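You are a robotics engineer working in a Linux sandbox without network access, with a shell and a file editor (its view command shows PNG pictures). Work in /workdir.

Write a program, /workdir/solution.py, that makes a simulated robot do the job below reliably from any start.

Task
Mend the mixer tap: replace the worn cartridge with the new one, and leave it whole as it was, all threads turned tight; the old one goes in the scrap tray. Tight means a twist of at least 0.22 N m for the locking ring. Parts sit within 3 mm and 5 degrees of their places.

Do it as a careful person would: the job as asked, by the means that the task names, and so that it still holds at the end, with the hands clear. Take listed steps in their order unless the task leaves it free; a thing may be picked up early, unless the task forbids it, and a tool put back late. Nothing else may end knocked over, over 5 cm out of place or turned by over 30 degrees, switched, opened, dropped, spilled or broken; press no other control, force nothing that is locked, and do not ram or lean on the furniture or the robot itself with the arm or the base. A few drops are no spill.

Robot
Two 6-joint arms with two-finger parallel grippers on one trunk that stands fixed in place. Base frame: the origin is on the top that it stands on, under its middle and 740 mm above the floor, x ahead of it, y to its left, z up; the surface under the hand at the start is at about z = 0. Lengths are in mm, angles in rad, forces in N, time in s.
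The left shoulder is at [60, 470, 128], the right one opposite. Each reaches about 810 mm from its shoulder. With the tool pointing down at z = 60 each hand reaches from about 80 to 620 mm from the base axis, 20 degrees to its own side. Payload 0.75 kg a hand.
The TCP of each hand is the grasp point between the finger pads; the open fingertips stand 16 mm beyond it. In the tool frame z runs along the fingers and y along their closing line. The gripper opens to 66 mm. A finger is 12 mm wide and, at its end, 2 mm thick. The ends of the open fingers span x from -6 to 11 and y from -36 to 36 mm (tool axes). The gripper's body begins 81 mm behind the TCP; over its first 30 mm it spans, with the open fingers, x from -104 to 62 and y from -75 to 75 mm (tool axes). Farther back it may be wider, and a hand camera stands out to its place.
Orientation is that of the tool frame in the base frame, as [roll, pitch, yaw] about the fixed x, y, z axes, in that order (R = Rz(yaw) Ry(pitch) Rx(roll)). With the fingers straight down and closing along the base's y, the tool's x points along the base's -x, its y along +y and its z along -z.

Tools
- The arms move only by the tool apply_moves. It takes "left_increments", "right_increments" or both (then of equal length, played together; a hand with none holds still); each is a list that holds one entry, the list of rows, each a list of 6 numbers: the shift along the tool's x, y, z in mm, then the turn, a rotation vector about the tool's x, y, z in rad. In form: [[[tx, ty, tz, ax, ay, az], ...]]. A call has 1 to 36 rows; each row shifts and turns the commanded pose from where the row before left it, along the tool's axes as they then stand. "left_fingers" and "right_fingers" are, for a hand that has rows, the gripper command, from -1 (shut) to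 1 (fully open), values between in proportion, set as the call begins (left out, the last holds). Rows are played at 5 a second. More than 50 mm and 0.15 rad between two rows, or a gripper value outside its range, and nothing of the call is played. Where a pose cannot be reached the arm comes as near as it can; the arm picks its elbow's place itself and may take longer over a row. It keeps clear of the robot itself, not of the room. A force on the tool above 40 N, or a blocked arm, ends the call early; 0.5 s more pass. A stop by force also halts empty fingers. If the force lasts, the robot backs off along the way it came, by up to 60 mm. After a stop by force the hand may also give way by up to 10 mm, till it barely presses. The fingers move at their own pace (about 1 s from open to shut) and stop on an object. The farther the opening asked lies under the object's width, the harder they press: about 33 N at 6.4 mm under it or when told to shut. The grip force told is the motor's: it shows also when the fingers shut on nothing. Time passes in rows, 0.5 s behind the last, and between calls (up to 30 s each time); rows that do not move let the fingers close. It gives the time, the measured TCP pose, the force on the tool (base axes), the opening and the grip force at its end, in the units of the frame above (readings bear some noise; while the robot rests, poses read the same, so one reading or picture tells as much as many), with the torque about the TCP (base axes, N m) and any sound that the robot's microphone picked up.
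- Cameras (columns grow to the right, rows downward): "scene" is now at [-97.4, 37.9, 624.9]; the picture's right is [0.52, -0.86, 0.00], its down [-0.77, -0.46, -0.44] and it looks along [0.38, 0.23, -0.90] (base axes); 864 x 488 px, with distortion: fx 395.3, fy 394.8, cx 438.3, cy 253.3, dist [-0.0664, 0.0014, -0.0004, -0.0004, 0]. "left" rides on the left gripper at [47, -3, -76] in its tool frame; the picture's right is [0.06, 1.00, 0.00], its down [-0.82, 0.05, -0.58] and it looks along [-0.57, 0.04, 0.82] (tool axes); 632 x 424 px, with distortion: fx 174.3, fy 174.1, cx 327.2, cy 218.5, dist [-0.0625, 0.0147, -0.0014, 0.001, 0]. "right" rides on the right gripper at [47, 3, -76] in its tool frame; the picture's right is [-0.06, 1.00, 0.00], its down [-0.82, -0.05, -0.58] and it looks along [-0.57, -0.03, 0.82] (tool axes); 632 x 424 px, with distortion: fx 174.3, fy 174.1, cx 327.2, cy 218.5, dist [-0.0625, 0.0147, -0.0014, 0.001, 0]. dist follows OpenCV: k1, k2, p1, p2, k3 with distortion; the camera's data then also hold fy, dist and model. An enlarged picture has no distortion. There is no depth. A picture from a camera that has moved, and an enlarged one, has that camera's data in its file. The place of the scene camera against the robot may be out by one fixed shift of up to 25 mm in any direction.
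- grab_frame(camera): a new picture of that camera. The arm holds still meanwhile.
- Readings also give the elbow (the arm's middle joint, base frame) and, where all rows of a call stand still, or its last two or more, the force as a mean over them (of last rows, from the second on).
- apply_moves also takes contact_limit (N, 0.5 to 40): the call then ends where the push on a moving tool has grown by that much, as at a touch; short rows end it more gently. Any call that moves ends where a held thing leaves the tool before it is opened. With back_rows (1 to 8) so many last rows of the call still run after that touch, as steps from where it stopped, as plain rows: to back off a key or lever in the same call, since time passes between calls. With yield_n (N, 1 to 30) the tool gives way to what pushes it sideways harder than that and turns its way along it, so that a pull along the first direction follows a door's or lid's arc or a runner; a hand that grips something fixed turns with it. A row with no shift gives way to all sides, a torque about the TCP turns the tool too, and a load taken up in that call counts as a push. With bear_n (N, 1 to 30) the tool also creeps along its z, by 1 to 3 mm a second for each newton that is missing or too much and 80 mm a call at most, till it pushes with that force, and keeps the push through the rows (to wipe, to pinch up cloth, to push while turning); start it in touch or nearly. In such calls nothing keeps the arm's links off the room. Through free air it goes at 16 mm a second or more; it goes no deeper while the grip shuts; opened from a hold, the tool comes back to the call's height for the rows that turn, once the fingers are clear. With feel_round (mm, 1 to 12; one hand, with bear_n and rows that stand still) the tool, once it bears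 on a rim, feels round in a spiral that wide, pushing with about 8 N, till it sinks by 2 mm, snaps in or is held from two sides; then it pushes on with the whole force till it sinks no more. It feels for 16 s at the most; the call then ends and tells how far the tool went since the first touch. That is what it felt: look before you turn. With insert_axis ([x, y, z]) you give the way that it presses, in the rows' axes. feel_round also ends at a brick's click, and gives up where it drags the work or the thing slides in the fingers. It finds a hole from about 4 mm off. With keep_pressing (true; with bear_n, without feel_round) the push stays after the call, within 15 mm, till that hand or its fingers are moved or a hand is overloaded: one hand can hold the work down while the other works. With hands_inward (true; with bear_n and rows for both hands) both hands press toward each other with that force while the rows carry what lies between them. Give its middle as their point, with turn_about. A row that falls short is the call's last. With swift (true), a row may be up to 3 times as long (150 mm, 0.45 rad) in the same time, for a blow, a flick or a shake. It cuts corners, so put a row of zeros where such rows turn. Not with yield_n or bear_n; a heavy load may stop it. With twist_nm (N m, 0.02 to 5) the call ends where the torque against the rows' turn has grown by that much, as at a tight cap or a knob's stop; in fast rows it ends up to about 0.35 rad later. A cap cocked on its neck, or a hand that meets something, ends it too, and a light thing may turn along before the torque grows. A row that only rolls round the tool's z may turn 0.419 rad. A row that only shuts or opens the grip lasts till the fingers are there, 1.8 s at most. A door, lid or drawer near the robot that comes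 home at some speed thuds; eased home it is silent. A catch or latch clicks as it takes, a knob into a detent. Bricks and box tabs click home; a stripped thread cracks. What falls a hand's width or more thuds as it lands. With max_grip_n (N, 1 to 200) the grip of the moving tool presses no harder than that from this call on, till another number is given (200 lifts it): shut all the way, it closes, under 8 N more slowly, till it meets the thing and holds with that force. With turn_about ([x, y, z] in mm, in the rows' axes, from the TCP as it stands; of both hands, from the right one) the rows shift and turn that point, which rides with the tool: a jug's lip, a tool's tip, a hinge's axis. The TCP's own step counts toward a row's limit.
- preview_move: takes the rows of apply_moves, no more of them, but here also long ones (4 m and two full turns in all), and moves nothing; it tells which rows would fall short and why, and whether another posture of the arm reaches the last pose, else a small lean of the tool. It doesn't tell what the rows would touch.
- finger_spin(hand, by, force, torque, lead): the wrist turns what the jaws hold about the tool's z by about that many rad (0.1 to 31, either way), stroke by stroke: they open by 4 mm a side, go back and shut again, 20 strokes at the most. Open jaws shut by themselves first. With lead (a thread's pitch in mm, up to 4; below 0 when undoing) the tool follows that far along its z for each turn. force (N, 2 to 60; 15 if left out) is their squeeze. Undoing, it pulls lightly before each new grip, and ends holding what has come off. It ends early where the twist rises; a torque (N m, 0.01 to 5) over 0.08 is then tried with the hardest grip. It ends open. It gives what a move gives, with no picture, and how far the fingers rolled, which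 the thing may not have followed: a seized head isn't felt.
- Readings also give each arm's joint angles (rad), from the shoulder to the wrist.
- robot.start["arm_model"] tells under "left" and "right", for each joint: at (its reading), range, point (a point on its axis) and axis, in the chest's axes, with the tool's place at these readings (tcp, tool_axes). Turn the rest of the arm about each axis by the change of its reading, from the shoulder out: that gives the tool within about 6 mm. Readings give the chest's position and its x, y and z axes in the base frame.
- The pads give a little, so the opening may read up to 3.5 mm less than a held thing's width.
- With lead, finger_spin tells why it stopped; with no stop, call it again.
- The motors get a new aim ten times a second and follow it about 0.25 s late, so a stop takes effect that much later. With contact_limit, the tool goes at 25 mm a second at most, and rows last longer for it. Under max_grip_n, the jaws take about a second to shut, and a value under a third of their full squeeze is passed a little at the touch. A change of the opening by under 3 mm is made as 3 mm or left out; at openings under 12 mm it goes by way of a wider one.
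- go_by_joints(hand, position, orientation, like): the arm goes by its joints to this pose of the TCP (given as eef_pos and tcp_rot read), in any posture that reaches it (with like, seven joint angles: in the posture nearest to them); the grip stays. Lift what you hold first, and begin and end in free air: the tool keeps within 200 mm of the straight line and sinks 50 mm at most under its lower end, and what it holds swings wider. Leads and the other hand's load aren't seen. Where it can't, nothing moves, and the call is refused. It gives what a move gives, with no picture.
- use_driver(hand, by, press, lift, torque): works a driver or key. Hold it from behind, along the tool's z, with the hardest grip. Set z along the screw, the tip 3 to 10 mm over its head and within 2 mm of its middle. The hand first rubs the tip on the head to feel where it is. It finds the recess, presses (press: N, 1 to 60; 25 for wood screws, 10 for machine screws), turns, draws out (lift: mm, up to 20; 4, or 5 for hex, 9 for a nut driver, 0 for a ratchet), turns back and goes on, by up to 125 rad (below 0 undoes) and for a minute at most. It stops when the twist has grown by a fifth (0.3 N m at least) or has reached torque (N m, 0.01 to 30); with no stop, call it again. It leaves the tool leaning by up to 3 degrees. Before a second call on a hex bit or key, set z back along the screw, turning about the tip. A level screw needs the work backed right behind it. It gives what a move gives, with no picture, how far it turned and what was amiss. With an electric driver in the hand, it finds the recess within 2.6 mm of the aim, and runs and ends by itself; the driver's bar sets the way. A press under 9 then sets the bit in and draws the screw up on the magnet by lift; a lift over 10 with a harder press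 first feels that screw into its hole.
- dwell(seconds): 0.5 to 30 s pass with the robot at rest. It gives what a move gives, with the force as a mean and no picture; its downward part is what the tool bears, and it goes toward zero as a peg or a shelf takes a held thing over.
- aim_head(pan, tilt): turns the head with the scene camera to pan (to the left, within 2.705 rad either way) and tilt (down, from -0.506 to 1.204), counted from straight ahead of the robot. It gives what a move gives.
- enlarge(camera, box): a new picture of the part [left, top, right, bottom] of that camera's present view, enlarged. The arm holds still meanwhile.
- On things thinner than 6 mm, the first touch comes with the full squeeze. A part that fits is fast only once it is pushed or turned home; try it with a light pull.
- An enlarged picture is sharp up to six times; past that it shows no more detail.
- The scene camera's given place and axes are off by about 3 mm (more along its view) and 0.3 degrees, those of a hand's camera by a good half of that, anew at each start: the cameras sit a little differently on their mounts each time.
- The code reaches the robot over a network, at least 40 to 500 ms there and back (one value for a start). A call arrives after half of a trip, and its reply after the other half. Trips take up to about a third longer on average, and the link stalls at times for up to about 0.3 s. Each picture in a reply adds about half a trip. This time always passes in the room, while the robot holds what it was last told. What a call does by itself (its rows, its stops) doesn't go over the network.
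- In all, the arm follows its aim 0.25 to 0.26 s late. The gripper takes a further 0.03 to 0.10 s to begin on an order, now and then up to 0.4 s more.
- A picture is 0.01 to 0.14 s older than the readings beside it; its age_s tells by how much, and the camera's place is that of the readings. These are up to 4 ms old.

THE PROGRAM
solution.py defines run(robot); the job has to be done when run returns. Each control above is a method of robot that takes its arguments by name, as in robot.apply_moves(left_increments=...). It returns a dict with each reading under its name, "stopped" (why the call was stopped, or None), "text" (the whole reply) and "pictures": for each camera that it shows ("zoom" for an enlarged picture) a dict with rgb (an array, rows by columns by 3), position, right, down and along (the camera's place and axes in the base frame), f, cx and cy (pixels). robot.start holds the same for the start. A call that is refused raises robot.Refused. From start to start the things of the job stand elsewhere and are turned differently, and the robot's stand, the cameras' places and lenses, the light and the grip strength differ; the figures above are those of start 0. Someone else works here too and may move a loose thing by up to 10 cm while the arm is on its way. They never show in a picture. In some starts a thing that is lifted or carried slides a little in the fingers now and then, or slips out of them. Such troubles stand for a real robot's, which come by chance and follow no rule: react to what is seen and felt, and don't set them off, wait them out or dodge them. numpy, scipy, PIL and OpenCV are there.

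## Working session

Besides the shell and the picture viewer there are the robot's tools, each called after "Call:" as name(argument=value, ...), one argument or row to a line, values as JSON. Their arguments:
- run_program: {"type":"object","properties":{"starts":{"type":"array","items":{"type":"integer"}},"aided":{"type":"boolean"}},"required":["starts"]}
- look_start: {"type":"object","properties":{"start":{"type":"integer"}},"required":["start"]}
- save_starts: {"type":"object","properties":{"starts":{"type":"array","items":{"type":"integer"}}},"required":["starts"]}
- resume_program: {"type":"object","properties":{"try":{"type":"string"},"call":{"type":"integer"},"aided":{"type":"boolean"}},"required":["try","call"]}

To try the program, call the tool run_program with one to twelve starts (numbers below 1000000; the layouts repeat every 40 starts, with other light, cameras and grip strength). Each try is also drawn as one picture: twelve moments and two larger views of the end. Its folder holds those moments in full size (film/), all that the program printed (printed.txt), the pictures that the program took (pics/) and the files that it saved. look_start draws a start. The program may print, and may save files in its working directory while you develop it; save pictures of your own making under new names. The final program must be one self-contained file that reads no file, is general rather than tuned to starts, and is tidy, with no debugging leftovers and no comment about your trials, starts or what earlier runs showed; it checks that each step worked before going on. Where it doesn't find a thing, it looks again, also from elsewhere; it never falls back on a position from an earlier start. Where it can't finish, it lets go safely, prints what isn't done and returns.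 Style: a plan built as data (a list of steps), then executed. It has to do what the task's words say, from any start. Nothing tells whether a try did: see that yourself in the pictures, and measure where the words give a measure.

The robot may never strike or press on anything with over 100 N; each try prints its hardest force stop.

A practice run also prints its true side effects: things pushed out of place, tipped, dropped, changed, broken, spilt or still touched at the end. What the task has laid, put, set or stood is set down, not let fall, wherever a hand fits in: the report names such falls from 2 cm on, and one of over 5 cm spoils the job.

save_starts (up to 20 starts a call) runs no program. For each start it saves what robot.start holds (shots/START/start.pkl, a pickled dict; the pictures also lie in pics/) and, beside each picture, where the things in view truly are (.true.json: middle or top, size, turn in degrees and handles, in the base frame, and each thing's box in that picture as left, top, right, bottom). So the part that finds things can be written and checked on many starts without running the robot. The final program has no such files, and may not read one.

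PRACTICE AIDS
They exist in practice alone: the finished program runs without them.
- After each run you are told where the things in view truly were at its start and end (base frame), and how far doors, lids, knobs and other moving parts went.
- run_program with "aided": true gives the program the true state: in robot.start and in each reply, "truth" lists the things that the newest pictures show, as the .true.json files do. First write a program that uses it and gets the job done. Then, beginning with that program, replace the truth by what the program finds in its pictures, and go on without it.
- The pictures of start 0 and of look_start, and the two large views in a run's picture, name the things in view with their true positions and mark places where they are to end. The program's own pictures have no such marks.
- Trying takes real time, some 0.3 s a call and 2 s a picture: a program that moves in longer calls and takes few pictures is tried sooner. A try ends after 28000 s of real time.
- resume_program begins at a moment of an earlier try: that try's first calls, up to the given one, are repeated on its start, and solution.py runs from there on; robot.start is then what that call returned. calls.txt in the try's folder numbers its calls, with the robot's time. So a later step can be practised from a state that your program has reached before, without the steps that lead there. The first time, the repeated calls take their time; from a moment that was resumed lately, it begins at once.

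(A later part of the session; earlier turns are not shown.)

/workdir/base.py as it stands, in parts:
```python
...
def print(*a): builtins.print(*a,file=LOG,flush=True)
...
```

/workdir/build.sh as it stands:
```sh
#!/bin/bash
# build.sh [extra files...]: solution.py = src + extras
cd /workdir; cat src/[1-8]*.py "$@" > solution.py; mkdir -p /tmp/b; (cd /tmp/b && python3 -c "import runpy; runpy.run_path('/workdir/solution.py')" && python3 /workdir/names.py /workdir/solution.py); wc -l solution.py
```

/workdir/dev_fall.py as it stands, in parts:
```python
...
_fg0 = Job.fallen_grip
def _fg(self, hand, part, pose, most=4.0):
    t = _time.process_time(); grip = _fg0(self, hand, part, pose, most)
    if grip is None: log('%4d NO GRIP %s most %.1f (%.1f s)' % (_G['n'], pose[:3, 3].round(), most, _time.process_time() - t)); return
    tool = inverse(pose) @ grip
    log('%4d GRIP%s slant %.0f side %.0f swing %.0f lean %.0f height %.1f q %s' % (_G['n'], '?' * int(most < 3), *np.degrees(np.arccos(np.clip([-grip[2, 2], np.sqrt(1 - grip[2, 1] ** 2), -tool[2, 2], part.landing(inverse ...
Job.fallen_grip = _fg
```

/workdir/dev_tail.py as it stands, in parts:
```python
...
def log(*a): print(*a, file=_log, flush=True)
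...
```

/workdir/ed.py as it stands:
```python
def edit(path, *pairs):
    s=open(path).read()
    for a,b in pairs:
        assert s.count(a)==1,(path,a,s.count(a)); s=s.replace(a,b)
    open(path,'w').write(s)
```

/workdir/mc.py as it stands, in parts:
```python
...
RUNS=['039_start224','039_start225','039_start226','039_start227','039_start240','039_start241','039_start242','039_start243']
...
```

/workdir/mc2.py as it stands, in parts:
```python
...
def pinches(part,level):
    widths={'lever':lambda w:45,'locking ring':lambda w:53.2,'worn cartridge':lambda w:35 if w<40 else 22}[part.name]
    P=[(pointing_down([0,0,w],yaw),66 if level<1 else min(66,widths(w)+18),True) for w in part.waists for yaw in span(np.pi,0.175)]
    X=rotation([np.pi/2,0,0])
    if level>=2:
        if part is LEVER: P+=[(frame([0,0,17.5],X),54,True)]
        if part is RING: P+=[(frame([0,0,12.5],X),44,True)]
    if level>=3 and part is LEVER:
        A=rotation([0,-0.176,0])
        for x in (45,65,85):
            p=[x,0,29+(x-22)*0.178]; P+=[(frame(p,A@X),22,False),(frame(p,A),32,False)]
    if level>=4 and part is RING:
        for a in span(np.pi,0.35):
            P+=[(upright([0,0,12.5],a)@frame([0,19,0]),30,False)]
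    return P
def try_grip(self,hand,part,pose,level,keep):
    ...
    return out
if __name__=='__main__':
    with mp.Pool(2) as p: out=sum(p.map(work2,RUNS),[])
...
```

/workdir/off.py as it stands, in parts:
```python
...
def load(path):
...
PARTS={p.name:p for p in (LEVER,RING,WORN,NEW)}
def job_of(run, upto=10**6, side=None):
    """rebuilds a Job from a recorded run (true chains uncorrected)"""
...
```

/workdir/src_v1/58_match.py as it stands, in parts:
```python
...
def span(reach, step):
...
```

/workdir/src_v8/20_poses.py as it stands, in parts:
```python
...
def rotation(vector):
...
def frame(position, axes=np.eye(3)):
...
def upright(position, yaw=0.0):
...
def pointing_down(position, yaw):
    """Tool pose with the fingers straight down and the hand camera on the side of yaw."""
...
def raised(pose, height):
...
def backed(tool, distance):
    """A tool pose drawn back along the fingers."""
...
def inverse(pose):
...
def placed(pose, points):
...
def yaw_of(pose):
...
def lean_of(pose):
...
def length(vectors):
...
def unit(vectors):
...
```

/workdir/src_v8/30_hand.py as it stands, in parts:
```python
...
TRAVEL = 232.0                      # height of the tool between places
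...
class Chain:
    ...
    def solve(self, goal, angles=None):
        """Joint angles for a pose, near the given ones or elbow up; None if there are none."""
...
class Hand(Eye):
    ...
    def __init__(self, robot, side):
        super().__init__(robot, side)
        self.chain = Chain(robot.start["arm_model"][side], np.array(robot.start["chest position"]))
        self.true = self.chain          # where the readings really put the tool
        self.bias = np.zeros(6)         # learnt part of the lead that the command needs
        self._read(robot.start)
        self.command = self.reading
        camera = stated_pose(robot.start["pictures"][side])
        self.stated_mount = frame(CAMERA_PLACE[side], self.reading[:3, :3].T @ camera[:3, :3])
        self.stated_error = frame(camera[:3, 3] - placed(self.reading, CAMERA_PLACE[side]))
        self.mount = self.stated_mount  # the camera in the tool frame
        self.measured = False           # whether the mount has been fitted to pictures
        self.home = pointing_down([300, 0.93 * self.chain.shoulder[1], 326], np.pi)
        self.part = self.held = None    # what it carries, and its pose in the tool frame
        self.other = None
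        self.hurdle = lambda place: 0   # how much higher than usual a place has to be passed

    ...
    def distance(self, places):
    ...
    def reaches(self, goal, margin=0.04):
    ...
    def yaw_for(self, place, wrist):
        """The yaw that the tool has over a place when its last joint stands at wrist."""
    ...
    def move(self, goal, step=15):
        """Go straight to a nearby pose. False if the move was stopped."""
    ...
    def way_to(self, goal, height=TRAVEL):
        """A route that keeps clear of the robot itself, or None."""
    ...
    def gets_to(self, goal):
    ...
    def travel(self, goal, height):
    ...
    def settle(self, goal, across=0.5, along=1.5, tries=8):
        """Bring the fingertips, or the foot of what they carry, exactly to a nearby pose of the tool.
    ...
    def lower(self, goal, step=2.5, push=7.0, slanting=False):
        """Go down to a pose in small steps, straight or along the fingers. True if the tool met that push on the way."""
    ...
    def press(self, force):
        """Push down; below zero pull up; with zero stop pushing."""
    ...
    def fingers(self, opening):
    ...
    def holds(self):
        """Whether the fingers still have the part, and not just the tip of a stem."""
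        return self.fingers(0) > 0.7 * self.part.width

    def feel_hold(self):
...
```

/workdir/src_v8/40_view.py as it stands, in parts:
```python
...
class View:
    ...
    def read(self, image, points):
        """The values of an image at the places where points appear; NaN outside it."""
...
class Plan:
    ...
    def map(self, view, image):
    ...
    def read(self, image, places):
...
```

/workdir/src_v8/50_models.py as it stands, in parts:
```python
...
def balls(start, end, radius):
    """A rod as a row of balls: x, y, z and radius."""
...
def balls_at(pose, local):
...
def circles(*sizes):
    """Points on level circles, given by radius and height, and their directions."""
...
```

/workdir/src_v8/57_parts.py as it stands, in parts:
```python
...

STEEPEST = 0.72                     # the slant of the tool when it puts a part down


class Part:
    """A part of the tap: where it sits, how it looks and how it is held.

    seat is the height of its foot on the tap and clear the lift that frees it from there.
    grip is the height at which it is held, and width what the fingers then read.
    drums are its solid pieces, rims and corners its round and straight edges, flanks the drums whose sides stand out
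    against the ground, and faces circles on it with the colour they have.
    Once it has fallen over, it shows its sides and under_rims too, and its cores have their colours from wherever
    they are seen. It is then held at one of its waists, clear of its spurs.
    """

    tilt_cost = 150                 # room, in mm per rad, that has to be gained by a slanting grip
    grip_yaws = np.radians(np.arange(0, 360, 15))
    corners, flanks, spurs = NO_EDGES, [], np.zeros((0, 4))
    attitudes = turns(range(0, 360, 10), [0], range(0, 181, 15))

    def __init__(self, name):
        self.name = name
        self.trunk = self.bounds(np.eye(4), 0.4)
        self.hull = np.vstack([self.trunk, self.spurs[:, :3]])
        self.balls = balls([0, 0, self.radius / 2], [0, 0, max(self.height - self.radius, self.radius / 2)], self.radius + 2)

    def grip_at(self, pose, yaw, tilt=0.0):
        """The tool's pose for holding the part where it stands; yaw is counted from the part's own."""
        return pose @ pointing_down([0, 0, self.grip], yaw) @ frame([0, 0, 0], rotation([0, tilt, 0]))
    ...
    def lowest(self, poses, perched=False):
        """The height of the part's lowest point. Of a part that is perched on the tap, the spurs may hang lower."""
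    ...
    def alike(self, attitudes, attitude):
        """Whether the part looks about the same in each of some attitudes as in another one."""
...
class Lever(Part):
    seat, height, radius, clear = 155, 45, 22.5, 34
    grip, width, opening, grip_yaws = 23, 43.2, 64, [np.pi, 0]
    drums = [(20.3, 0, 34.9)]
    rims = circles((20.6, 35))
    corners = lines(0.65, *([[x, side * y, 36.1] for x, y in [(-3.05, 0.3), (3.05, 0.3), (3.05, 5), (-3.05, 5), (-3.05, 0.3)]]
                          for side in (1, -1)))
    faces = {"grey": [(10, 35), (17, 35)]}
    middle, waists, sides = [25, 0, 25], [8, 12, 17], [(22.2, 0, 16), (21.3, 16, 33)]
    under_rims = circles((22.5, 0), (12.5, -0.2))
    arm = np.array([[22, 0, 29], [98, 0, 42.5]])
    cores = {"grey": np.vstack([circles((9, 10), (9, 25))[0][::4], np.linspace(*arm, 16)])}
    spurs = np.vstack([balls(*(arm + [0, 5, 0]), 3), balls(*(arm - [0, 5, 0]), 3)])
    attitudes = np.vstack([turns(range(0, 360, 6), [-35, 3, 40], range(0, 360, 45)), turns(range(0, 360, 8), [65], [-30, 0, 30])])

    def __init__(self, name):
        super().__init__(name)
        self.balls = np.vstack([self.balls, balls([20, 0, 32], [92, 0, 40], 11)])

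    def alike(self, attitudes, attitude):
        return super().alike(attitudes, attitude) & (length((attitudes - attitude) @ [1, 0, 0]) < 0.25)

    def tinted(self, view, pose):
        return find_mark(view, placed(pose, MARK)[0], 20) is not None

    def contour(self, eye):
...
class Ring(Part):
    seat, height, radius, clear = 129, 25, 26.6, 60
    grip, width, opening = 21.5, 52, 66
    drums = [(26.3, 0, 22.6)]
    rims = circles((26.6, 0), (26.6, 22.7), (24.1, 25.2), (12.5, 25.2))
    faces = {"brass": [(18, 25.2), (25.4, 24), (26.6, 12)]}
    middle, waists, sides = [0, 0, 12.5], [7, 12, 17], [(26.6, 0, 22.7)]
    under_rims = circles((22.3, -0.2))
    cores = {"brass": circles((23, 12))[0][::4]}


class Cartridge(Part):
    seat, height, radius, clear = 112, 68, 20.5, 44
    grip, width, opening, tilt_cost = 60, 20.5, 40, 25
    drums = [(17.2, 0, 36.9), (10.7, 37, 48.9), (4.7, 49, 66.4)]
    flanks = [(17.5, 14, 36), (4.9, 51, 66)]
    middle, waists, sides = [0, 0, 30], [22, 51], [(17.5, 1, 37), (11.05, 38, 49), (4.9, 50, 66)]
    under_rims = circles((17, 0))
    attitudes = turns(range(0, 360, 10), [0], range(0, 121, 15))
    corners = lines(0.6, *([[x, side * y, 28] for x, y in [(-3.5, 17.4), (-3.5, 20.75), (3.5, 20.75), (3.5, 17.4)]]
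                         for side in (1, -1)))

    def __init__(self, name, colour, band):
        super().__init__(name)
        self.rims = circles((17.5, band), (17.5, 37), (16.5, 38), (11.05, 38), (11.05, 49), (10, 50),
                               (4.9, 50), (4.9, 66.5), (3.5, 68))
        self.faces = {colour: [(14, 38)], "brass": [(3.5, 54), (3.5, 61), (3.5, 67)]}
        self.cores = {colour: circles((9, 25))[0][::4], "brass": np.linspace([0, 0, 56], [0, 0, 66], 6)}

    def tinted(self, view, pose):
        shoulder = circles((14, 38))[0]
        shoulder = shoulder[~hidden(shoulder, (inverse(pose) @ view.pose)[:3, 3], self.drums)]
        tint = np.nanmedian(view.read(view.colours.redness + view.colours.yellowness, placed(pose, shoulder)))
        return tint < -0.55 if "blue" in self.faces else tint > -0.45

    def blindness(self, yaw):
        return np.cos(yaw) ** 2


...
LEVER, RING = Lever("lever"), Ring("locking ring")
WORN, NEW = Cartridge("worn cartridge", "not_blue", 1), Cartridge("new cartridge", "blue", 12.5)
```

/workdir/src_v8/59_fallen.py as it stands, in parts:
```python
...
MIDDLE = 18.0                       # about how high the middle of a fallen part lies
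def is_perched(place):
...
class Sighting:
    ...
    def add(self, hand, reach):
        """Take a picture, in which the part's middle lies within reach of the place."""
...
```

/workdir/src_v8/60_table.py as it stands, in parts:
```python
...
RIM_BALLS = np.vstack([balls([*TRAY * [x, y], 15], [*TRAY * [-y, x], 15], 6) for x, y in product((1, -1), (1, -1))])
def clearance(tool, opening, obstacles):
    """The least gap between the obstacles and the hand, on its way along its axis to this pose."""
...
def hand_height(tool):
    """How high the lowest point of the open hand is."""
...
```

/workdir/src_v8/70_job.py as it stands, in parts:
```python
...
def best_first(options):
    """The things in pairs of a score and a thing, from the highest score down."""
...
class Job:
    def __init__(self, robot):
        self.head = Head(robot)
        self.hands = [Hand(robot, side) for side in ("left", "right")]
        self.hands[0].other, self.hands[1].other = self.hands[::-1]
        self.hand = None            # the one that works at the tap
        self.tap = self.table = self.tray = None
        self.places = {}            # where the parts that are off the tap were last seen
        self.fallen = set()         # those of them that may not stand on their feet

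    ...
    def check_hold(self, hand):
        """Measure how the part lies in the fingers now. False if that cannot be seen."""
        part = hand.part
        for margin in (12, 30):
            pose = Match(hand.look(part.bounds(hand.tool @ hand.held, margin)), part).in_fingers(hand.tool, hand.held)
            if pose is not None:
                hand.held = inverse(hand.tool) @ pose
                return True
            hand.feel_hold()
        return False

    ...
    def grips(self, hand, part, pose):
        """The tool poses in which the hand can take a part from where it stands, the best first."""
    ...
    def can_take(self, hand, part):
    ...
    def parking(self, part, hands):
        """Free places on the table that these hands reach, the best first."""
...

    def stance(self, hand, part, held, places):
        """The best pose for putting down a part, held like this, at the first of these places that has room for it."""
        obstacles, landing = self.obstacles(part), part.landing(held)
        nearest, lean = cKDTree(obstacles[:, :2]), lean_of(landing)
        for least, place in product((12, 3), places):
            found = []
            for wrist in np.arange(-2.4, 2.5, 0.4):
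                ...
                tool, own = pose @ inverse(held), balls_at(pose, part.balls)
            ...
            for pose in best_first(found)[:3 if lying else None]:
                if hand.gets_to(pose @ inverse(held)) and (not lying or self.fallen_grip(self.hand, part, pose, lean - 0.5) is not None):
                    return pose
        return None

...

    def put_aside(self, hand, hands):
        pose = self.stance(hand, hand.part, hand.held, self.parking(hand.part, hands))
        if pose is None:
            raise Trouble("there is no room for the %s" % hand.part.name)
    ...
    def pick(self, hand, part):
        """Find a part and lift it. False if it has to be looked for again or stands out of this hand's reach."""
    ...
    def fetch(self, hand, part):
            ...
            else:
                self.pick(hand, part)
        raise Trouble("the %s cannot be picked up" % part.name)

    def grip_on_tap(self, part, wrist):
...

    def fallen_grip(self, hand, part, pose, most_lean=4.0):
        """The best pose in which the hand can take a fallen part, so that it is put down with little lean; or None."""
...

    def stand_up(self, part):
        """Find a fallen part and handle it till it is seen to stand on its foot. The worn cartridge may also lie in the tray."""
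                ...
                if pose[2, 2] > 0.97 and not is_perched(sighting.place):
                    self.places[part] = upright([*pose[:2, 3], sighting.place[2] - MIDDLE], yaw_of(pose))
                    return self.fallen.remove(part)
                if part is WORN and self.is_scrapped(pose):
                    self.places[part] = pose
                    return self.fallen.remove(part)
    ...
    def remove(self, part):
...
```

```bash
cd /workdir && kill -- -$(cat /tmp/bash_jobs.1000/fe575972c886/pid) 2>/dev/null; cat > mc4.py <<'E'
import mc2
from mc2 import *
def pinches(part,level):
    obl=[0.26,-0.26] if level==5 else [0.52,-0.52]
    if part is WORN: return [(pointing_down([0,0,w],yaw)@frame([0,0,0],rotation([o,0,0])),op,True) for w,op in ((22,60),(51,44)) for yaw in span(np.pi,0.175) for o in obl]
    return [(pointing_down([0,0,12],yaw)@frame([0,0,0],rotation([o,0,0])),66,True) for yaw in span(np.pi,0.175) for o in obl]
mc2.pinches=pinches
def work2(run):
    job=job_of(run,40); job.places={}; out=[]
    for o in pickle.load(open('mc2.pkl','rb')):
        if o[0]!=run or o[2]!='side' or o[1]!='worn cartridge' or o[5] in('far','L11'): continue
        part=PARTS[o[1]]; res=None
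        for level in (5,6):
            r=[try_grip(job,h,part,o[6],level,1) for h in (job.hand,job.hand.other) if h.distance(o[6][:3,3])<590]
            if 'ok' in r: res='L%d'%level; break
        out.append((*o[:5],res or r[0],o[6]))
    return out
if __name__=='__main__':
    with mp.Pool(2) as p: out=sum(p.map(work2,RUNS,1),[])
    for key in sorted({(o[1],o[2]) for o in out}): print(key,sorted(collections.Counter(o[5] for o in out if (o[1],o[2])==key).items()))
E
time OMP_NUM_THREADS=1 python3 mc4.py; sed -n '/def in_fingers/,/^$/p' src/58_match.py
```

```text
('worn cartridge', 'side') [('L5', 12), ('L6', 10), ('geo', 21), ('lift', 1), ('reach', 3)]
    def in_fingers(self, tool, held):
        """The part's pose if the fingers hold it about like this; it may have slid and swung between them."""
        pose = tool @ held
        if self.part is LEVER:
            self.mark = find_mark(self.view, placed(pose, MARK)[0], 25)
        turn = 0.3 * (self.part.blindness(yaw_of(held)) < 0.7)
        guesses = [self.best_turn(guess, turn, 5) for guess in (pose, self.best_place(pose, tool, [14, 2, 15, 0.36]))]
        fits = [self.refine(guess, [3, 3, 3, 0.03, 0.03, 0.05]) for guess in guesses + [pose]]
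        pose, share = max(fits, key=lambda fit: fit[1])
        return pose if share > GOOD_FIT else None

real	0m18.647s
user	0m35.086s
sys	0m0.386s
```

```bash
cd /workdir && cat > t9.py <<'E'
from ed import edit
edit('src/57_parts.py',
('''STEEPEST = 0.72                     # the slant of the tool when it puts a part down

''','''STEEPEST = 0.72                     # the slant of the tool when it puts a part down
NO_BALLS = np.zeros((0, 4))


class Pinch:
    """A way to take a fallen part where it is that wide: at one of some points, closing along one of some lines, clear of spurs."""

    short = 6.0                     # of the point, the tool stops

    def __init__(self, width, points, closing_lines, spurs=NO_BALLS):
        self.width, self.opening, self.spurs = width, min(width + 30, 66), spurs
        y = unit(np.vstack([closing_lines, np.negative(closing_lines)]))
        x = unit(np.cross(y, [0.001, 0, 1]))
        frames = [frame(point, axes) for point, axes in product(points, np.dstack([x, y, np.cross(x, y)]))]
        swings = [backed(frame([0, 0, 0], rotation([0, swing, 0])), self.short) for swing in span(3.15, 0.1)]
        self.tools = (np.array(frames)[:, None] @ swings).reshape(-1, 4, 4)


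def on_axis(*heights):
    return [[0, 0, height] for height in heights]


def across(*slopes):
    """Lines across a part's axis, in all directions and with these slopes."""
    return [[np.cos(yaw), np.sin(yaw), slope] for yaw, slope in product(np.radians(range(0, 180, 10)), slopes)]

'''),
('''    they are seen. It is then held at one of its waists, clear of its spurs.
''','''    they are seen. It is then taken in one of its pinches. Where none has room, a makeshift serves to move it.
'''),
('NO_EDGES, [], np.zeros((0, 4))','NO_EDGES, [], NO_BALLS'),
('''    middle, waists, sides = [25, 0, 25], [8, 12, 17], [''','''    middle, sides = [25, 0, 25], ['''),
('''balls(*(arm - [0, 5, 0]), 3)])
''','''balls(*(arm - [0, 5, 0]), 3)])
    hub = balls([0, 0, 15], [0, 0, 20], 23)
    pinches = [Pinch(45, on_axis(8, 12, 17), across(0), spurs)]
    makeshifts = [Pinch(35, on_axis(17.5), [[0, 0, 1]], spurs), Pinch(15, np.linspace(*arm, 7)[2:5], [[0, 1, 0]], hub),
                  Pinch(5, np.linspace(*arm, 7)[2:5], [[-0.18, 0, 1]], hub)]
'''),
('''    middle, waists, sides = [0, 0, 12.5], [7, 12, 17], [''','''    middle, sides = [0, 0, 12.5], ['''),
('''    cores = {"brass": circles((23, 12))[0][::4]}
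''','''    cores = {"brass": circles((23, 12))[0][::4]}
    pinches, makeshifts = [Pinch(53, on_axis(7, 12, 17), across(0))], [Pinch(25, on_axis(12.5), [[0, 0, 1]])]
'''),
('''    middle, waists, sides = [0, 0, 30], [22, 51], [''','''    middle, sides = [0, 0, 30], ['''),
('''    under_rims = circles((17, 0))
''','''    under_rims = circles((17, 0))
    pinches = [Pinch(35, on_axis(22), across(0)), Pinch(22, on_axis(51), across(0))]
    makeshifts = [Pinch(35, on_axis(19), across(-0.55, -0.27, 0.27, 0.55))]
'''))
edit('src/30_hand.py',
('''        self.part = self.held = None    # what it carries, and its pose in the tool frame
''','''        self.part = self.held = None    # what it carries, and its pose in the tool frame
        self.girth = 0.0                # how wide that is between the fingers
'''),
('return self.fingers(0) > 0.7 * self.part.width','return self.fingers(0) > 0.7 * self.girth'))
edit('src/70_job.py',
('''                hand.held = inverse(hand.tool) @ pose
                return
''','''                hand.held, hand.girth = inverse(hand.tool) @ pose, part.width
                return
'''),
('''    def stance(self, hand, part, held, places):
        """The best pose for putting down a part, held like this, at the first of these places that has room for it."""
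        obstacles, landing = self.obstacles(part), part.landing(held)
''','''    def stance(self, hand, part, held, places, landing=None):
        """The best pose for putting down a part, held like this, at the first of these places that has room for it."""
        obstacles, landing = self.obstacles(part), part.landing(held) if landing is None else landing
'''),
('self.fallen_grip(self.hand, part, pose, lean - 0.5) is not None','self.fallen_grip(self.hand, part, pose, part.pinches, lean - 0.5)'),
('''    def put_aside(self, hand, hands):
        pose = self.stance(hand, hand.part, hand.held, self.parking(hand.part, hands))
''','''    def put_aside(self, hand, hands, landing=None):
        pose = self.stance(hand, hand.part, hand.held, self.parking(hand.part, hands), landing)
'''),
('''            else:
                self.pick(hand, part)
        raise''','''            elif not self.pick(hand, part) and not any(self.can_take(each, part) for each in (hand, other)):
                self.fallen.add(part)
        raise'''),
('''those of them that may not stand on their feet''','''those of them that may not stand on their feet, ready to be picked'''),
('''                    self.places[part] = upright([*pose[:2, 3], sighting.place[2] - MIDDLE], yaw_of(pose))
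                    return self.fallen.remove(part)
''','''                    self.places[part] = upright([*pose[:2, 3], sighting.place[2] - MIDDLE], yaw_of(pose))
                    if self.can_take(hand, part):
                        return self.fallen.remove(part)
'''))
s=open('src/70_job.py').read()
a=s.index('    def fallen_grip('); b=s.index('    def stand_up(')
s=s[:a]+'''    def fallen_grip(self, hand, part, pose, pinches, most_lean=4.0):
        """The best pose in which the hand can take a fallen part, so that it is put down with little lean, and its pinch; or None."""
        floor, middle, found = part.lowest(pose), placed(pose, part.middle), []
        obstacles = self.obstacles(part) if self.tray is None else np.vstack([self.obstacles(part), balls_at(self.tray, RIM_BALLS)])
        gaps = length(obstacles[:, :3] - middle) - obstacles[:, 3]
        obstacles = obstacles[(gaps > 25 * is_perched(middle)) & (gaps < 300) & (obstacles[:, 2] > floor - 15)]
        obstacles = np.vstack([obstacles, [0, 0, -1e3, 0]])
        for pinch in pinches:
            in_the_way = np.vstack([obstacles, balls_at(pose, pinch.spurs)])
            for tool in pinch.tools[(pose @ pinch.tools)[:, 2, 2] < -np.cos(0.87 if hand is self.hand else 0.35)]:
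                grip = pose @ tool
                if hand_height(grip) < floor + 1:
                    continue
                landing = part.landing(inverse(tool)) if pinch in part.pinches else raised(pose, -floor)
                gap = min(clearance(grip, pinch.opening, in_the_way), hand_height(grip) - floor, hand_height(landing @ tool), 5)
                slant, cramped = np.pi - lean_of(grip), max(260 - hand.distance(backed(grip, 150)[:3, 3]), 0)
                awkward = 2 * slant + 6 * abs(grip[2, 1]) + 0.3 * cramped + 0.1 * placed(landing, part.middle)[2] - 0.4 * pinch.width
                if gap > 0.5 and lean_of(landing) < most_lean:
                    found.append((gap - 12 * lean_of(landing) - awkward, (grip, pinch)))
        for grip, pinch in best_first(found):
            start = backed(grip, 55)
            if all(clearance(raised(start, z), 66, obstacles) > 5 for z in range(0, 200, 40)):
                if hand.reaches(grip, 0.08) and hand.gets_to(grip) and hand.way_to(start):
                    return grip, pinch
        return None

    def close_in(self, hand, sighting):
        """Go to a fallen part and look again. Gives the grip and pinch for it; None if it is out of reach or not there after all."""
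        part = sighting.part
        for _ in range(3):
            pose = sighting.pose
            hold = self.fallen_grip(hand, part, pose, part.pinches) or self.fallen_grip(hand, part, pose, part.makeshifts)
            if hold is None:
                break
            grip, pinch = hold
            hand.travel(backed(grip, 55), TRAVEL)
            sighting.place = np.r_[placed(pose, part.middle)[:2], sighting.place[2]]
            sighting.add(hand, 20)
            if not sighting.settle(20):
                break
            if part.alike(sighting.pose[:3, :3], pose[:3, :3]):
                point = placed(grip, [0, 0, pinch.short])
                return frame(placed(sighting.pose @ inverse(pose), point) - point) @ grip, pinch
        return None

    def turn_over(self, hand, sighting):
        """Take a fallen part and put it down on its foot, or else so that it lies better. False if it is out of reach."""
        hold = self.close_in(hand, sighting)
        if hold is None:
            return False
        part, pose, (grip, pinch) = sighting.part, sighting.pose, hold
        hand.fingers(pinch.opening)
        hand.move(backed(grip, 45))
        hand.settle(backed(grip, 40), 1.0)
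        if not hand.lower(grip, 3, slanting=True):
            hand.settle(grip, 1.0)
        hand.press(0)
        hand.part, hand.held, hand.girth = part, inverse(hand.tool) @ pose, pinch.width - 2
        hand.feel_hold()
        if is_perched(sighting.place):
            hand.move(raised(hand.tool, 40), 3)
        else:
            hand.move(raised(hand.tool, 10), 3)
            hand.move(backed(hand.tool, 50))
        as_it_lay = frame([0, 0, pose[2, 3] - part.lowest(pose)], pose[:3, :3])
        self.put_aside(hand, [self.hand, hand], None if pinch in part.pinches else as_it_lay)
        return True

'''+s[b:]
open('src/70_job.py','w').write(s)
E
python3 t9.py && grep -n "waists" src/* dev_*.py; ./build.sh
cat > mc5.py <<'E'
from mc import *
import collections
def work2(run):
    job=job_of(run,40); job.places={}; out=[]
    for o in pickle.load(open('mc.pkl','rb')):
        if o[0]!=run: continue
        part=PARTS[o[1]]; pose=o[6]; res='none'; t=time.time()
        for h in (job.hand,job.hand.other):
            if h.distance(pose[:3,3])>=590: continue
            if pose[2,2]>0.97 and next(job.grips(h,part,pose),None) is not None: res='straight'; break
            g=job.fallen_grip(h,part,pose,part.pinches) or job.fallen_grip(h,part,pose,part.makeshifts)
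            if g: res=('pinch%d' if g[1] in part.pinches else 'make%d')%g[1].width; break
        out.append((*o[:6],res,o[6],time.time()-t))
    return out
if __name__=='__main__':
    with mp.Pool(2) as p: out=sum(p.map(work2,RUNS,1),[])
    pickle.dump(out,open('mc5.pkl','wb'))
    for key in sorted({(o[1],o[2]) for o in out}): print(key,sorted(collections.Counter(o[6] for o in out if (o[1],o[2])==key).items()))
    print(sorted(collections.Counter((o[5],o[6]=='none') for o in out).items()), max(o[8] for o in out))
E
time OMP_NUM_THREADS=1 python3 mc5.py
```

```text
unused local place in lambda
unused local angle in flank_lines
unused local least in blobs
unused local labels in blobs
unused local camera in misses
unused local view in tinted
unused local pose in tinted
unused local yaw in blindness
unused local margin in bounds
unused local side in genexpr
unused local side in genexpr
unused local turn in in_fingers
unused local poses in colouring
unused local pose in _guesses
unused local near in _guesses
unused local usual in _fit
unused local but in obstacles
unused local plain in scrap_worn
2224 solution.py
('lever', 'foot') [('make15', 15), ('none', 7), ('pinch45', 30), ('straight', 30)]
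('lever', 'side') [('make35', 5), ('make5', 6), ('none', 9), ('pinch45', 47)]
('lever', 'top') [('none', 10), ('pinch45', 74)]
('locking ring', 'foot') [('none', 22), ('pinch53', 12), ('straight', 71)]
('locking ring', 'side') [('make25', 12), ('none', 18), ('pinch53', 77)]
('locking ring', 'top') [('none', 20), ('pinch53', 67)]
('worn cartridge', 'side') [('make35', 16), ('none', 31), ('pinch22', 14), ('pinch35', 47)]
[(('none', False), 100), (('none', True), 114), (('ok', False), 423), (('ok', True), 3)] 3.8132951259613037
real	2m39.439s
user	4m42.735s
sys	0m0.337s
```

```bash
cd /workdir && cat > t9.py <<'E'
from ed import edit
edit('dev_fall.py',
('''def _fg(self, hand, part, pose, most=4.0):
    t = _time.process_time(); grip = _fg0(self, hand, part, pose, most)
    if grip is None: log('%4d NO GRIP %s most %.1f (%.1f s)' % (_G['n'], pose[:3, 3].round(), most, _time.process_time() - t)); return
    tool = inverse(pose) @ grip
''','''def _fg(self, hand, part, pose, pinches, most=4.0):
    t = _time.process_time(); hold = _fg0(self, hand, part, pose, pinches, most)
    if hold is None: log('%4d NO GRIP %s %s most %.1f (%.1f s)' % (_G['n'], 'regular' if pinches is part.pinches else 'makeshift', pose[:3, 3].round(), most, _time.process_time() - t)); return
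    grip, pinch = hold; tool = inverse(pose) @ grip
    if pinches is not part.pinches: log('%4d MAKESHIFT %s width %d at %s askew %.0f in tap %s' % (_G['n'], part.name, pinch.width, placed(tool, [0, 0, 6]).round(), np.degrees(np.arcsin(abs(tool[2, 1]))), placed(inverse(self.tap), pose[:3, 3]).round()))
'''),
('hand.true.solve(grip))); return grip','hand.true.solve(grip))); return hold'))
E
python3 t9.py; cat > dev_awk.py <<'E'

# ================= development: let parts go close to the tap, and try the makeshift pinches first
_rng = np.random.default_rng(int(_time.time() * 1000) % 100000)
_A = {'dropped': set(), 'force': False}
FORCE = 0.6
_carry0 = Job.carry
def _carry(self, hand, pose):
    part = hand.part
    if part not in _A['dropped'] and part not in self.fallen and hand is self.hand and _rng.random() < {LEVER: 1, RING: 0.4}.get(part, 0.8):
        _A['dropped'].add(part); obstacles = self.obstacles(part); tilt = _rng.choice([0, 0.75, -0.75, 0.75, -0.75]) if part is not LEVER else _rng.choice([0, 1, 1])
        for _ in range(3000):
            place = placed(self.tap, [_rng.uniform(-55, 170), _rng.uniform(-60, 60), _rng.uniform(60, 125)]); yaw = hand.yaw_for(place, _rng.uniform(-2.5, 2.5))
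            tool = pointing_down(place, yaw) @ frame([0, 0, 0], rotation([0.6 * tilt * _rng.choice([-1, 1]), 0, 0] if part is LEVER else [0, tilt, 0]))
            own = balls_at(tool @ hand.held, part.balls)
            if min(clearance(raised(tool, z), 66, obstacles) for z in range(0, 150, 30)) < 8 or (own[:, 2] - own[:, 3]).min() < 5: continue
            if min((length(own[:, None, :3] + [0, 0, z] - obstacles[:, :3]) - own[:, None, 3] - obstacles[:, 3]).min() for z in range(0, 150, 20)) < 3: continue
            if hand.gets_to(tool):
                hand.travel(tool, TRAVEL + 20); log('DROP', part.name, placed(inverse(self.tap), place), 'tilt', tilt)
                hand.fingers(66); hand.move(raised(tool, 110)); _A['force'] = _rng.random() < FORCE; hand.feel_hold()
    return _carry0(self, hand, pose)
Job.carry = _carry
_fg1 = Job.fallen_grip
def _fg2(self, hand, part, pose, pinches, most=4.0):
    if _A['force'] and most > 3 and not is_perched(pose[:3, 3] + [0, 0, 15]) and (part is LEVER or abs(pose[2, 2]) < 0.3):
        hold = _fg1(self, hand, part, pose, [part.makeshifts[_rng.integers(len(part.makeshifts))]] if _rng.random() < 0.5 else part.makeshifts) or _fg1(self, hand, part, pose, part.makeshifts)
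        if hold: return hold
    return _fg1(self, hand, part, pose, pinches, most)
Job.fallen_grip = _fg2
_to0 = Job.turn_over
def _to(self, hand, sighting):
    try: done = _to0(self, hand, sighting)
    except Trouble: _A['force'] = False; raise
    if done: _A['force'] = False
    return done
Job.turn_over = _to
E
./build.sh dev_tail.py dev_fall.py dev_awk.py | tail -1; cat fl.sh; cat lg.py | head -30
```

```text
2389 solution.py
#!/bin/bash
python3 lg.py $1 $2 'DROP|TROUBLE|GRIP|out of reach|STOP|SEEN' $3 $4 | sed 's/recover\/stand_up\///; s/ near / /; s/ score / /; s/ q \[.*//; s/locking //; s/ cartridge//; s/ (. s)//; s/at \[[^]]*\] //; s/ low / /' | cut -c1-140 | awk '!($2=="SEEN3" && match($0,/\] (-[0-9.]+|0\.[01][0-9]) tilt/))' | awk '{k=$2 $3; if (k=="NOGRIP" && p==k) {c++} else {if (c) print "   ..." c " more"; c=0; print}; p=k}'
import sys,re
# lg.py run start pattern [from to]
run,s=sys.argv[1:3]; pat=sys.argv[3] if len(sys.argv)>3 else ''; lo,hi=(map(int,sys.argv[4:6]) if len(sys.argv)>5 else (0,99999)); n=0
for l in open(f'runs/{run}_start{s}/log.txt'):
    l=l.rstrip(); m=re.match(r' *(\d+) ',l)
    if m: n=int(m[1])
    if lo<=n<=hi and re.search(pat,l):
        if m and re.match(r' *\d+ +[\d.]+ [lr] ',l): l='%d %s %s%s'%(n,l[12],'/'.join(l[14:58].split()[0].split('/')[-3:])[-24:],re.sub(' +',' ',l[58:])); l=re.sub(r'stopped in row \d+ \(\w+ hand\): (.{0,40}).*?(heard.*)?$',r'STOP \1 \2',l)
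        print(re.sub(' +',' ',l)[:200])
```

Call:
run_program(
  starts=[244,245,247,250],
  aided=true,
)

```text
start 244: the program ran to its end; ended at 383 s after 216 calls; force stops 0; side effects: none; picture: runs/040_start244/film.png
truly, at the start (base frame, mm): new cartridge middle [89.0, 113.0, 34.0], turned 2.0 degrees; locking ring middle [170.0, -30.0, 141.0], turned -90.0 degrees; tap lever middle [170.0, 8.0, 177.0], turned -90.0 degrees; tray top [116.0, 251.0, 4.0], turned -83.0 degrees; scrap tray middle [116.0, 251.0, 13.0], turned -83.0 degrees; leaflet middle [397.0, -27.0, 133.0], turned -79.0 degrees
truly, at the end (base frame, mm): new cartridge middle [89.0, 113.0, 34.0], turned 2.0 degrees; locking ring middle [170.0, -30.0, 141.0], turned -90.0 degrees; tap lever middle [93.0, 177.0, 33.0], turned -46.0 degrees; worn cartridge middle [170.0, -30.0, 146.0], turned -90.0 degrees; tray top [115.0, 252.0, 4.0], turned -83.0 degrees; scrap tray middle [115.0, 252.0, 13.0], turned -83.0 degrees
Trouble: the lever slipped out.
Trouble: the lever has fallen where it cannot be seen or reached.
Trouble: the lever has fallen where it cannot be seen or reached.
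Trouble: the lever has fallen where it cannot be seen or reached.
Not done: pull the lever off and put it aside; unscrew the locking ring and put it aside; pull the worn cartridge out and put it in the scrap tray; put the new cartridge in; screw the locking ring tight; push the lever on; take the hands away.
calls 216 clock 383.2 real 324 MB 381

start 245: the program ran to its end; ended at 1290 s after 982 calls; force stops 0; side effects: none; picture: runs/040_start245/film.png
truly, at the start (base frame, mm): new cartridge middle [102.0, 237.0, 34.0], turned -61.0 degrees; locking ring middle [320.0, 20.0, 141.0], turned -90.0 degrees; tap lever middle [320.0, 58.0, 177.0], turned -90.0 degrees; tray top [287.0, 282.0, 4.0], turned -49.0 degrees; scrap tray middle [287.0, 282.0, 13.0], turned -49.0 degrees
truly, at the end (base frame, mm): locking ring middle [320.0, 20.0, 141.0], turned -168.0 degrees; tap lever middle [320.0, 58.0, 177.0], turned -90.0 degrees; worn cartridge middle [275.0, 292.0, 38.0], turned 125.0 degrees; tray top [287.0, 282.0, 4.0], turned -49.0 degrees; scrap tray middle [287.0, 282.0, 13.0], turned -49.0 degrees; shelf stud box middle [110.0, 670.0, 14.0], turned -172.0 degrees
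Trouble: the lever slipped out.
Trouble: the worn cartridge slipped out.
Trouble: the new cartridge slipped out.
Trouble: the new cartridge slipped out.
The tap is mended.
calls 982 clock 1290.0 real 980 MB 405

start 247: the program ran to its end; ended at 789 s after 453 calls; force stops 0; side effects: none; picture: runs/040_start247/film.png
truly, at the start (base frame, mm): new cartridge middle [67.0, 171.0, 34.0], turned 161.0 degrees; locking ring middle [170.0, -30.0, 141.0], turned -90.0 degrees; tap lever middle [170.0, 8.0, 177.0], turned -90.0 degrees; tray top [202.0, 343.0, 4.0], turned -121.0 degrees; scrap tray middle [202.0, 343.0, 13.0], turned -121.0 degrees
truly, at the end (base frame, mm): new cartridge middle [67.0, 171.0, 34.0], turned 161.0 degrees; locking ring middle [226.0, 106.0, 12.0], turned -21.0 degrees; tap lever middle [311.0, 238.0, 23.0], turned 61.0 degrees; worn cartridge middle [170.0, -30.0, 146.0], turned -90.0 degrees; tray top [202.0, 343.0, 4.0], turned -121.0 degrees; scrap tray middle [202.0, 343.0, 13.0], turned -121.0 degrees
Trouble: the lever slipped out.
Trouble: the locking ring slipped out.
Trouble: the locking ring has fallen where it cannot be seen or reached.
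Trouble: the locking ring has fallen where it cannot be seen or reached.
Trouble: the locking ring has fallen where it cannot be seen or reached.
Not done: unscrew the locking ring and put it aside; pull the worn cartridge out and put it in the scrap tray; put the new cartridge in; screw the locking ring tight; push the lever on; take the hands away.
calls 453 clock 788.7 real 620 MB 373

start 250: the program ran to its end; ended at 973 s after 783 calls; force stops 0; side effects: none; picture: runs/040_start250/film.png
truly, at the start (base frame, mm): new cartridge middle [191.0, 194.0, 34.0], turned 179.0 degrees; locking ring middle [220.0, 20.0, 141.0], turned -90.0 degrees; tap lever middle [220.0, 58.0, 177.0], turned -90.0 degrees; tray top [331.0, 407.0, 4.0], turned -59.0 degrees; scrap tray middle [331.0, 407.0, 13.0], turned -59.0 degrees; leaflet middle [519.0, 76.0, 133.0], turned -76.0 degrees
truly, at the end (base frame, mm): locking ring middle [220.0, 20.0, 141.0], turned 131.0 degrees; tap lever middle [219.0, 58.0, 177.0], turned -88.0 degrees; worn cartridge middle [338.0, 413.0, 38.0], turned -152.0 degrees; tray top [331.0, 407.0, 4.0], turned -59.0 degrees; scrap tray middle [331.0, 407.0, 13.0], turned -59.0 degrees
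Trouble: the lever slipped out.
Trouble: the locking ring slipped out.
Trouble: the worn cartridge slipped out.
Trouble: the new cartridge slipped out.
Trouble: the locking ring cannot be brought to its seat in this grip.
The tap is mended.
calls 783 clock 973.3 real 781 MB 393
```

```bash
cd /workdir && sed -i "s/'DROP|TROUBLE|GRIP|/'DROP|TROUBLE|MAKESH|GRIP|/" fl.sh; for s in 244 245 247 250; do echo == $s; ./fl.sh 040 $s | head -48; done
```

```text
== 244
DROP lever [112.8 49.22 106.5 ] tilt 0
 65 TROUBLE remove/put_aside/feel_hold: the lever slipped out
 90 SEEN3 left lever [114. 160. 18.] 0.44 tilt 89 1.7 err [ 3. -9. 11.] TRUE [ 90. 173. 33.] 65
 92 MAKESHIFT lever width 5 askew 80 in tap [159. 72. 22.]
 92 GRIP slant 5 side 4 swing 85 lean 90 height 48.3
 95 SEEN4 left lever [103. 158. 18.] 0.46 tilt 96 -3.7 err [ -4. -7. -17.] TRUE [ 90. 173. 33.] 65
 95 NO GRIP makeshift [ 94. 124. 20.] most 4.0 (0.0 s)
   ...5 more
 108 SEEN3 left lever [120. 81. 18.] 0.29 tilt 85 2.2 err [ 71. -126. 16.] TRUE [ 90. 173. 33.] 65
 119 SEEN3 left lever [169. 99. 18.] 0.29 tilt 174 -1.0 err [107. -96. -8.] TRUE [ 90. 173. 33.] 65
 119 TROUBLE remove/stand_up: the lever has fallen where it cannot be seen or reached
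 140 SEEN3 left lever [109. 160. 18.] 0.46 tilt 88 1.5 err [ 4. -9. 10.] TRUE [ 90. 173. 33.] 65
 142 MAKESHIFT lever width 5 askew 80 in tap [159. 71. 22.]
 142 GRIP slant 4 side 4 swing 85 lean 90 height 48.7
 145 SEEN4 left lever [103. 158. 18.] 0.43 tilt 93 -2.4 err [ -4. -6. -15.] TRUE [ 90. 173. 33.] 65
 145 NO GRIP makeshift [ 95. 124. 20.] most 4.0 (0.0 s)
   ...5 more
 158 SEEN3 left lever [120. 81. 18.] 0.28 tilt 86 3.5 err [ 71. -127. 17.] TRUE [ 90. 173. 33.] 65
 169 SEEN3 left lever [169. 99. 18.] 0.27 tilt 92 0.7 err [ 96. -101. 12.] TRUE [ 90. 173. 33.] 65
 169 TROUBLE remove/stand_up: the lever has fallen where it cannot be seen or reached
 190 SEEN3 left lever [109. 160. 18.] 0.43 tilt 93 1.6 err [ 4. -1. -10.] TRUE [ 90. 173. 33.] 65
 190 NO GRIP makeshift [104. 129. 24.] most 4.0 (0.0 s)
   ...5 more
 214 SEEN3 left lever [169. 99. 18.] 0.29 tilt 10 4.0 err [101. -98. -9.] TRUE [ 90. 173. 33.] 65
 214 TROUBLE remove/stand_up: the lever has fallen where it cannot be seen or reached
== 245
DROP lever [100.35 -51.51 119.21] tilt 0
 68 TROUBLE remove/put_aside/feel_hold: the lever slipped out
 86 SEEN3 left lever [361. 161. 18.] 0.54 tilt 5 -0.5 err [ 1. 1. -3.] TRUE [397. 152. 23.] 0
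 86 NO GRIP regular [358. 157. 1.] most 4.0 (0.3 s)
 86 MAKESHIFT lever width 15 askew 0 in tap [136. -37. 1.]
 86 GRIP slant 3 side 1 swing 8 lean 0 height 21.2
 88 SEEN4 left lever [385. 154. 18.] 0.56 tilt 4 0.7 err [ 1. -1. -1.] TRUE [397. 152. 23.] 0
 166 SEEN3 left lever [162. 141. 18.] 0.61 tilt 5 -1.6 err [ 4. 2. -3.] TRUE [161. 105. 23.] 0
DROP worn [144.96 53.05 123.78] tilt 0.0
 271 TROUBLE scrap_worn/feel_hold: the worn slipped out
 289 SEEN3 left worn [225. 141. 18.] 0.49 tilt 89 -2.5 err [ 2. 0. -2.] TRUE [219. 133. 18.] 90
 289 GRIP slant 30 side 8 swing 60 lean 18 height 3.4
 291 SEEN4 left worn [224. 136. 18.] 0.49 tilt 88 0.9 err [ 0. -3. 1.] TRUE [219. 133. 18.] 90
 354 SEEN3 left worn [391. 466. 18.] 0.56 tilt 1 1.8 err [-0. -1. 2.] TRUE [385. 456. 34.] 0
 419 TROUBLE fit_new/bring_over/fetch/pick/move/follow/feel_hold: the new slipped out
 455 SEEN3 left new [101. 234. 18.] 0.58 tilt 0 3.1 err [ 1. -1. 3.] TRUE [103. 238. 34.] 0
DROP new [ 98.55 41.88 109.52] tilt 0.75
 487 TROUBLE fit_new/bring_over/feel_hold: the new slipped out
 508 SEEN3 left new [264. 185. 18.] 0.52 tilt 89 -1.0 err [ 2. -0. -1.] TRUE [274. 180. 18.] 90
 508 MAKESHIFT new width 35 askew 29 in tap [168. 78. 17.]
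 508 GRIP slant 20 side 5 swing 109 lean 90 height 5.0
 511 SEEN4 left new [272. 181. 18.] 0.55 tilt 93 0.2 err [ 0. -3. -0.] TRUE [274. 180. 18.] 90
 539 GRIP? slant 34 side 4 swing 60 lean 18 height 6.1
 584 SEEN3 left new [ 17. 204. 18.] 0.66 tilt 89 -0.6 err [ 1. -1. -0.] TRUE [ 22. 206. 18.] 90
 586 GRIP slant 1 side 0 swing 88 lean 90 height 7.8
 590 SEEN4 left new [ 25. 202. 18.] 0.67 tilt 90 0.7 err [-1. -2. 1.] TRUE [ 22. 206. 18.] 90
 619 GRIP? slant 31 side 8 swing 60 lean 18 height 2.8
 663 SEEN3 left new [361. 476. 18.] 0.64 tilt 89 -1.6 err [-1. -0. -1.] TRUE [354. 473. 18.] 90
 663 GRIP slant 30 side 8 swing 60 lean 18 height 3.5
 665 SEEN4 left new [356. 470. 18.] 0.64 tilt 90 -0.7 err [-0. -1. -1.] TRUE [354. 473. 18.] 90
 742 SEEN3 left new [ 31. 185. 18.] 0.59 tilt 0 3.2 err [ 1. -1. 3.] TRUE [ 37. 177. 34.] 0
== 247
DROP lever [154.82 -54.09 84.08] tilt 1
 64 TROUBLE remove/put_aside/feel_hold: the lever slipped out
 86 SEEN3 left lever [270. 156. 18.] 0.43 tilt 89 -4.0 err [ 1. 3. -3.] TRUE [288. 149. 17.] 90
 86 NO GRIP makeshift [250. 130. 17.] most 4.0 (0.0 s)
   ...1 more
 86 GRIP slant 32 side 15 swing 60 lean 18 height 2.0
 88 SEEN4 left lever [275. 155. 18.] 0.38 tilt 93 -1.1 err [-5. -5. -0.] TRUE [288. 149. 17.] 90
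 113 GRIP? slant 32 side 9 swing 60 lean 18 height 5.0
 157 SEEN3 left lever [-61. 224. 18.] 0.38 tilt 94 0.8 err [ 1. -9. 1.] TRUE [-26. 233. 17.] 90
 157 GRIP slant 37 side 13 swing 60 lean 18 height 4.4
 160 SEEN4 left lever [-38. 222. 18.] 0.38 tilt 93 -3.3 err [-3. -9. -2.] TRUE [-26. 233. 17.] 90
 233 SEEN3 left lever [333. 272. 18.] 0.59 tilt 4 -3.4 err [-5. 4. -4.] TRUE [320. 242. 23.] 0
DROP ring [119.32 -51.34 120.32] tilt 0.0
 296 TROUBLE remove/put_aside/feel_hold: the ring slipped out
 316 SEEN3 left ring [211. 117. 18.] 0.78 tilt 1 -3.2 err [-1. 1. -2.] TRUE [235. 110. 12.] 0
 316 NO GRIP regular [234. 111. -3.] most 4.0 (0.3 s)
   ...1 more
 325 SEEN3 left ring [250. 112. 18.] 0.79 tilt 0 -1.3 err [-2. 0. -1.] TRUE [235. 110. 12.] 0
 325 NO GRIP regular [233. 111. -1.] most 4.0 (0.3 s)
   ...1 more
 334 SEEN3 left ring [230. 94. 18.] 0.80 tilt 0 -1.9 err [-1. 1. -1.] TRUE [235. 110. 12.] 0
 334 NO GRIP regular [233. 111. -2.] most 4.0 (0.3 s)
   ...1 more
 348 SEEN3 right ring [230. 94. 18.] 0.73 tilt 6 -3.8 err [-6. 8. -1.] TRUE [235. 110. 12.] 0
 348 NO GRIP regular [229. 119. -1.] most 4.0 (0.1 s)
   ...1 more
 359 SEEN3 left ring [300. 111. 18.] 0.27 tilt 93 -1.2 err [ 9. -8. 14.] TRUE [235. 110. 12.] 0
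 359 TROUBLE remove/stand_up: the ring has fallen where it cannot be seen or reached
 378 SEEN3 left ring [211. 117. 18.] 0.79 tilt 1 -2.4 err [-1. 0. -1.] TRUE [235. 110. 12.] 0
 378 NO GRIP regular [234. 111. -2.] most 4.0 (0.3 s)
   ...1 more
 387 SEEN3 left ring [250. 112. 18.] 0.80 tilt 0 -2.4 err [-2. 1. -2.] TRUE [235. 110. 12.] 0
 387 NO GRIP regular [233. 111. -2.] most 4.0 (0.3 s)
   ...1 more
 396 SEEN3 left ring [231. 119. 18.] 0.81 tilt 1 -2.3 err [-1. 1. -1.] TRUE [235. 110. 12.] 0
 396 NO GRIP regular [233. 111. -2.] most 4.0 (0.3 s)
   ...1 more
 405 SEEN3 left ring [301. 142. 18.] 0.22 tilt 97 -2.7 err [10. -6. 13.] TRUE [235. 110. 12.] 0
 405 TROUBLE remove/stand_up: the ring has fallen where it cannot be seen or reached
 424 SEEN3 left ring [211. 117. 18.] 0.78 tilt 2 -2.7 err [-1. 0. -1.] TRUE [235. 110. 12.] 0
 424 NO GRIP regular [234. 110. -2.] most 4.0 (0.3 s)
   ...1 more
 433 SEEN3 left ring [250. 112. 18.] 0.79 tilt 1 -0.4 err [-2. -0. 1.] TRUE [235. 110. 12.] 0
 433 NO GRIP regular [233. 110. 0.] most 4.0 (0.3 s)
   ...1 more
 442 SEEN3 left ring [234. 111. 18.] 0.80 tilt 1 -2.7 err [-1. 1. -2.] TRUE [235. 110. 12.] 0
 442 NO GRIP regular [233. 111. -2.] most 4.0 (0.3 s)
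   ...1 more
== 250
DROP lever [-49.35 51.96 123.59] tilt 0
 79 TROUBLE remove/put_aside/feel_hold: the lever slipped out
 101 SEEN3 left lever [75. -9. 18.] 0.36 tilt 88 -2.4 err [3. 5. 2.] TRUE [ 44. -39. 17.] 90
 103 GRIP slant 26 side 11 swing 111 lean 90 height 4.4
 106 SEEN4 left lever [ 51. -22. 18.] 0.41 tilt 92 -1.0 err [ 1. -1. 0.] TRUE [ 44. -39. 17.] 90
 145 NO GRIP regular [ 60. 170. 21.] most 1.1 (0.1 s)
   ...17 more
 165 GRIP? slant 31 side 7 swing 60 lean 18 height 6.3
 211 SEEN3 left lever [-22. 175. 18.] 0.48 tilt 93 0.7 err [ 1. -3. 1.] TRUE [-40. 148. 17.] 90
 213 GRIP slant 33 side 4 swing 60 lean 18 height 9.6
 216 SEEN4 left lever [-34. 157. 18.] 0.44 tilt 93 -2.5 err [ 3. -4. 1.] TRUE [-40. 148. 17.] 90
 281 SEEN3 left lever [327. 253. 18.] 0.60 tilt 4 -2.4 err [-2. -1. -1.] TRUE [326. 243. 23.] 0
DROP ring [53.21 57.68 96.46] tilt -0.75
 335 TROUBLE remove/put_aside/feel_hold: the ring slipped out
 360 SEEN3 left ring [172. 60. 58.] 0.76 tilt 1 37.6 err [-0. -0. 0.] TRUE [173. 63. 50.] 0
DROP worn [116.23 -59.25 114.42] tilt 0.75
DROP worn [135.71 -46.22 120.38] tilt 0.75
 389 TROUBLE scrap_worn/feel_hold: the worn slipped out
 407 SEEN3 left worn [318. 146. 18.] 0.59 tilt 0 0.3 err [-1. 2. 0.] TRUE [319. 143. 34.] 0
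DROP new [128.66 56.38 122.36] tilt -0.75
 473 TROUBLE fit_new/bring_over/feel_hold: the new slipped out
 493 SEEN3 left new [172. 141. 18.] 0.54 tilt 1 1.0 err [-1. -0. 1.] TRUE [172. 144. 34.] 0
 590 TROUBLE fit_ring/bring_over: the ring cannot be brought to its seat in this grip
```

```bash
cd /workdir && cat > t10.py <<'E'
from mc import *
def why(run,n,k=0):
    M=[m for m in pickle.load(open(f'runs/{run}/matches.pkl','rb')) if m['kind']=='fallen' and m['n']==n][k]
    job=job_of(run,n); part=PARTS[M['part']]; pose=M['pose']; hand=job.hand
    im=np.full((700,700,3),255,np.uint8); px=lambda p:(int(500-p[1]),int(600-p[0]))
    for b in job.obstacles(part):
        g=int(220-min(b[2],270)*0.7); cv2.circle(im,px(b),int(b[3]),(g,g,g),1)
    for b in balls_at(pose,part.balls): cv2.circle(im,px(b),int(b[3]),(0,0,255),1)
    return job,part,pose,im
if __name__=='__main__':
    a=why('040_start247',316); b=why('040_start244',90)
    f=lambda r:cv2.resize(cv2.imread(sorted(glob.glob(f'runs/{r}/pics/*_scene.png'))[-1]),(700,395))
    cv2.imwrite('v/a.png',np.vstack([np.hstack([a[3],b[3]]),np.hstack([f('040_start247'),f('040_start244')])]))
E
python3 t10.py
```

```text
(no output)
```

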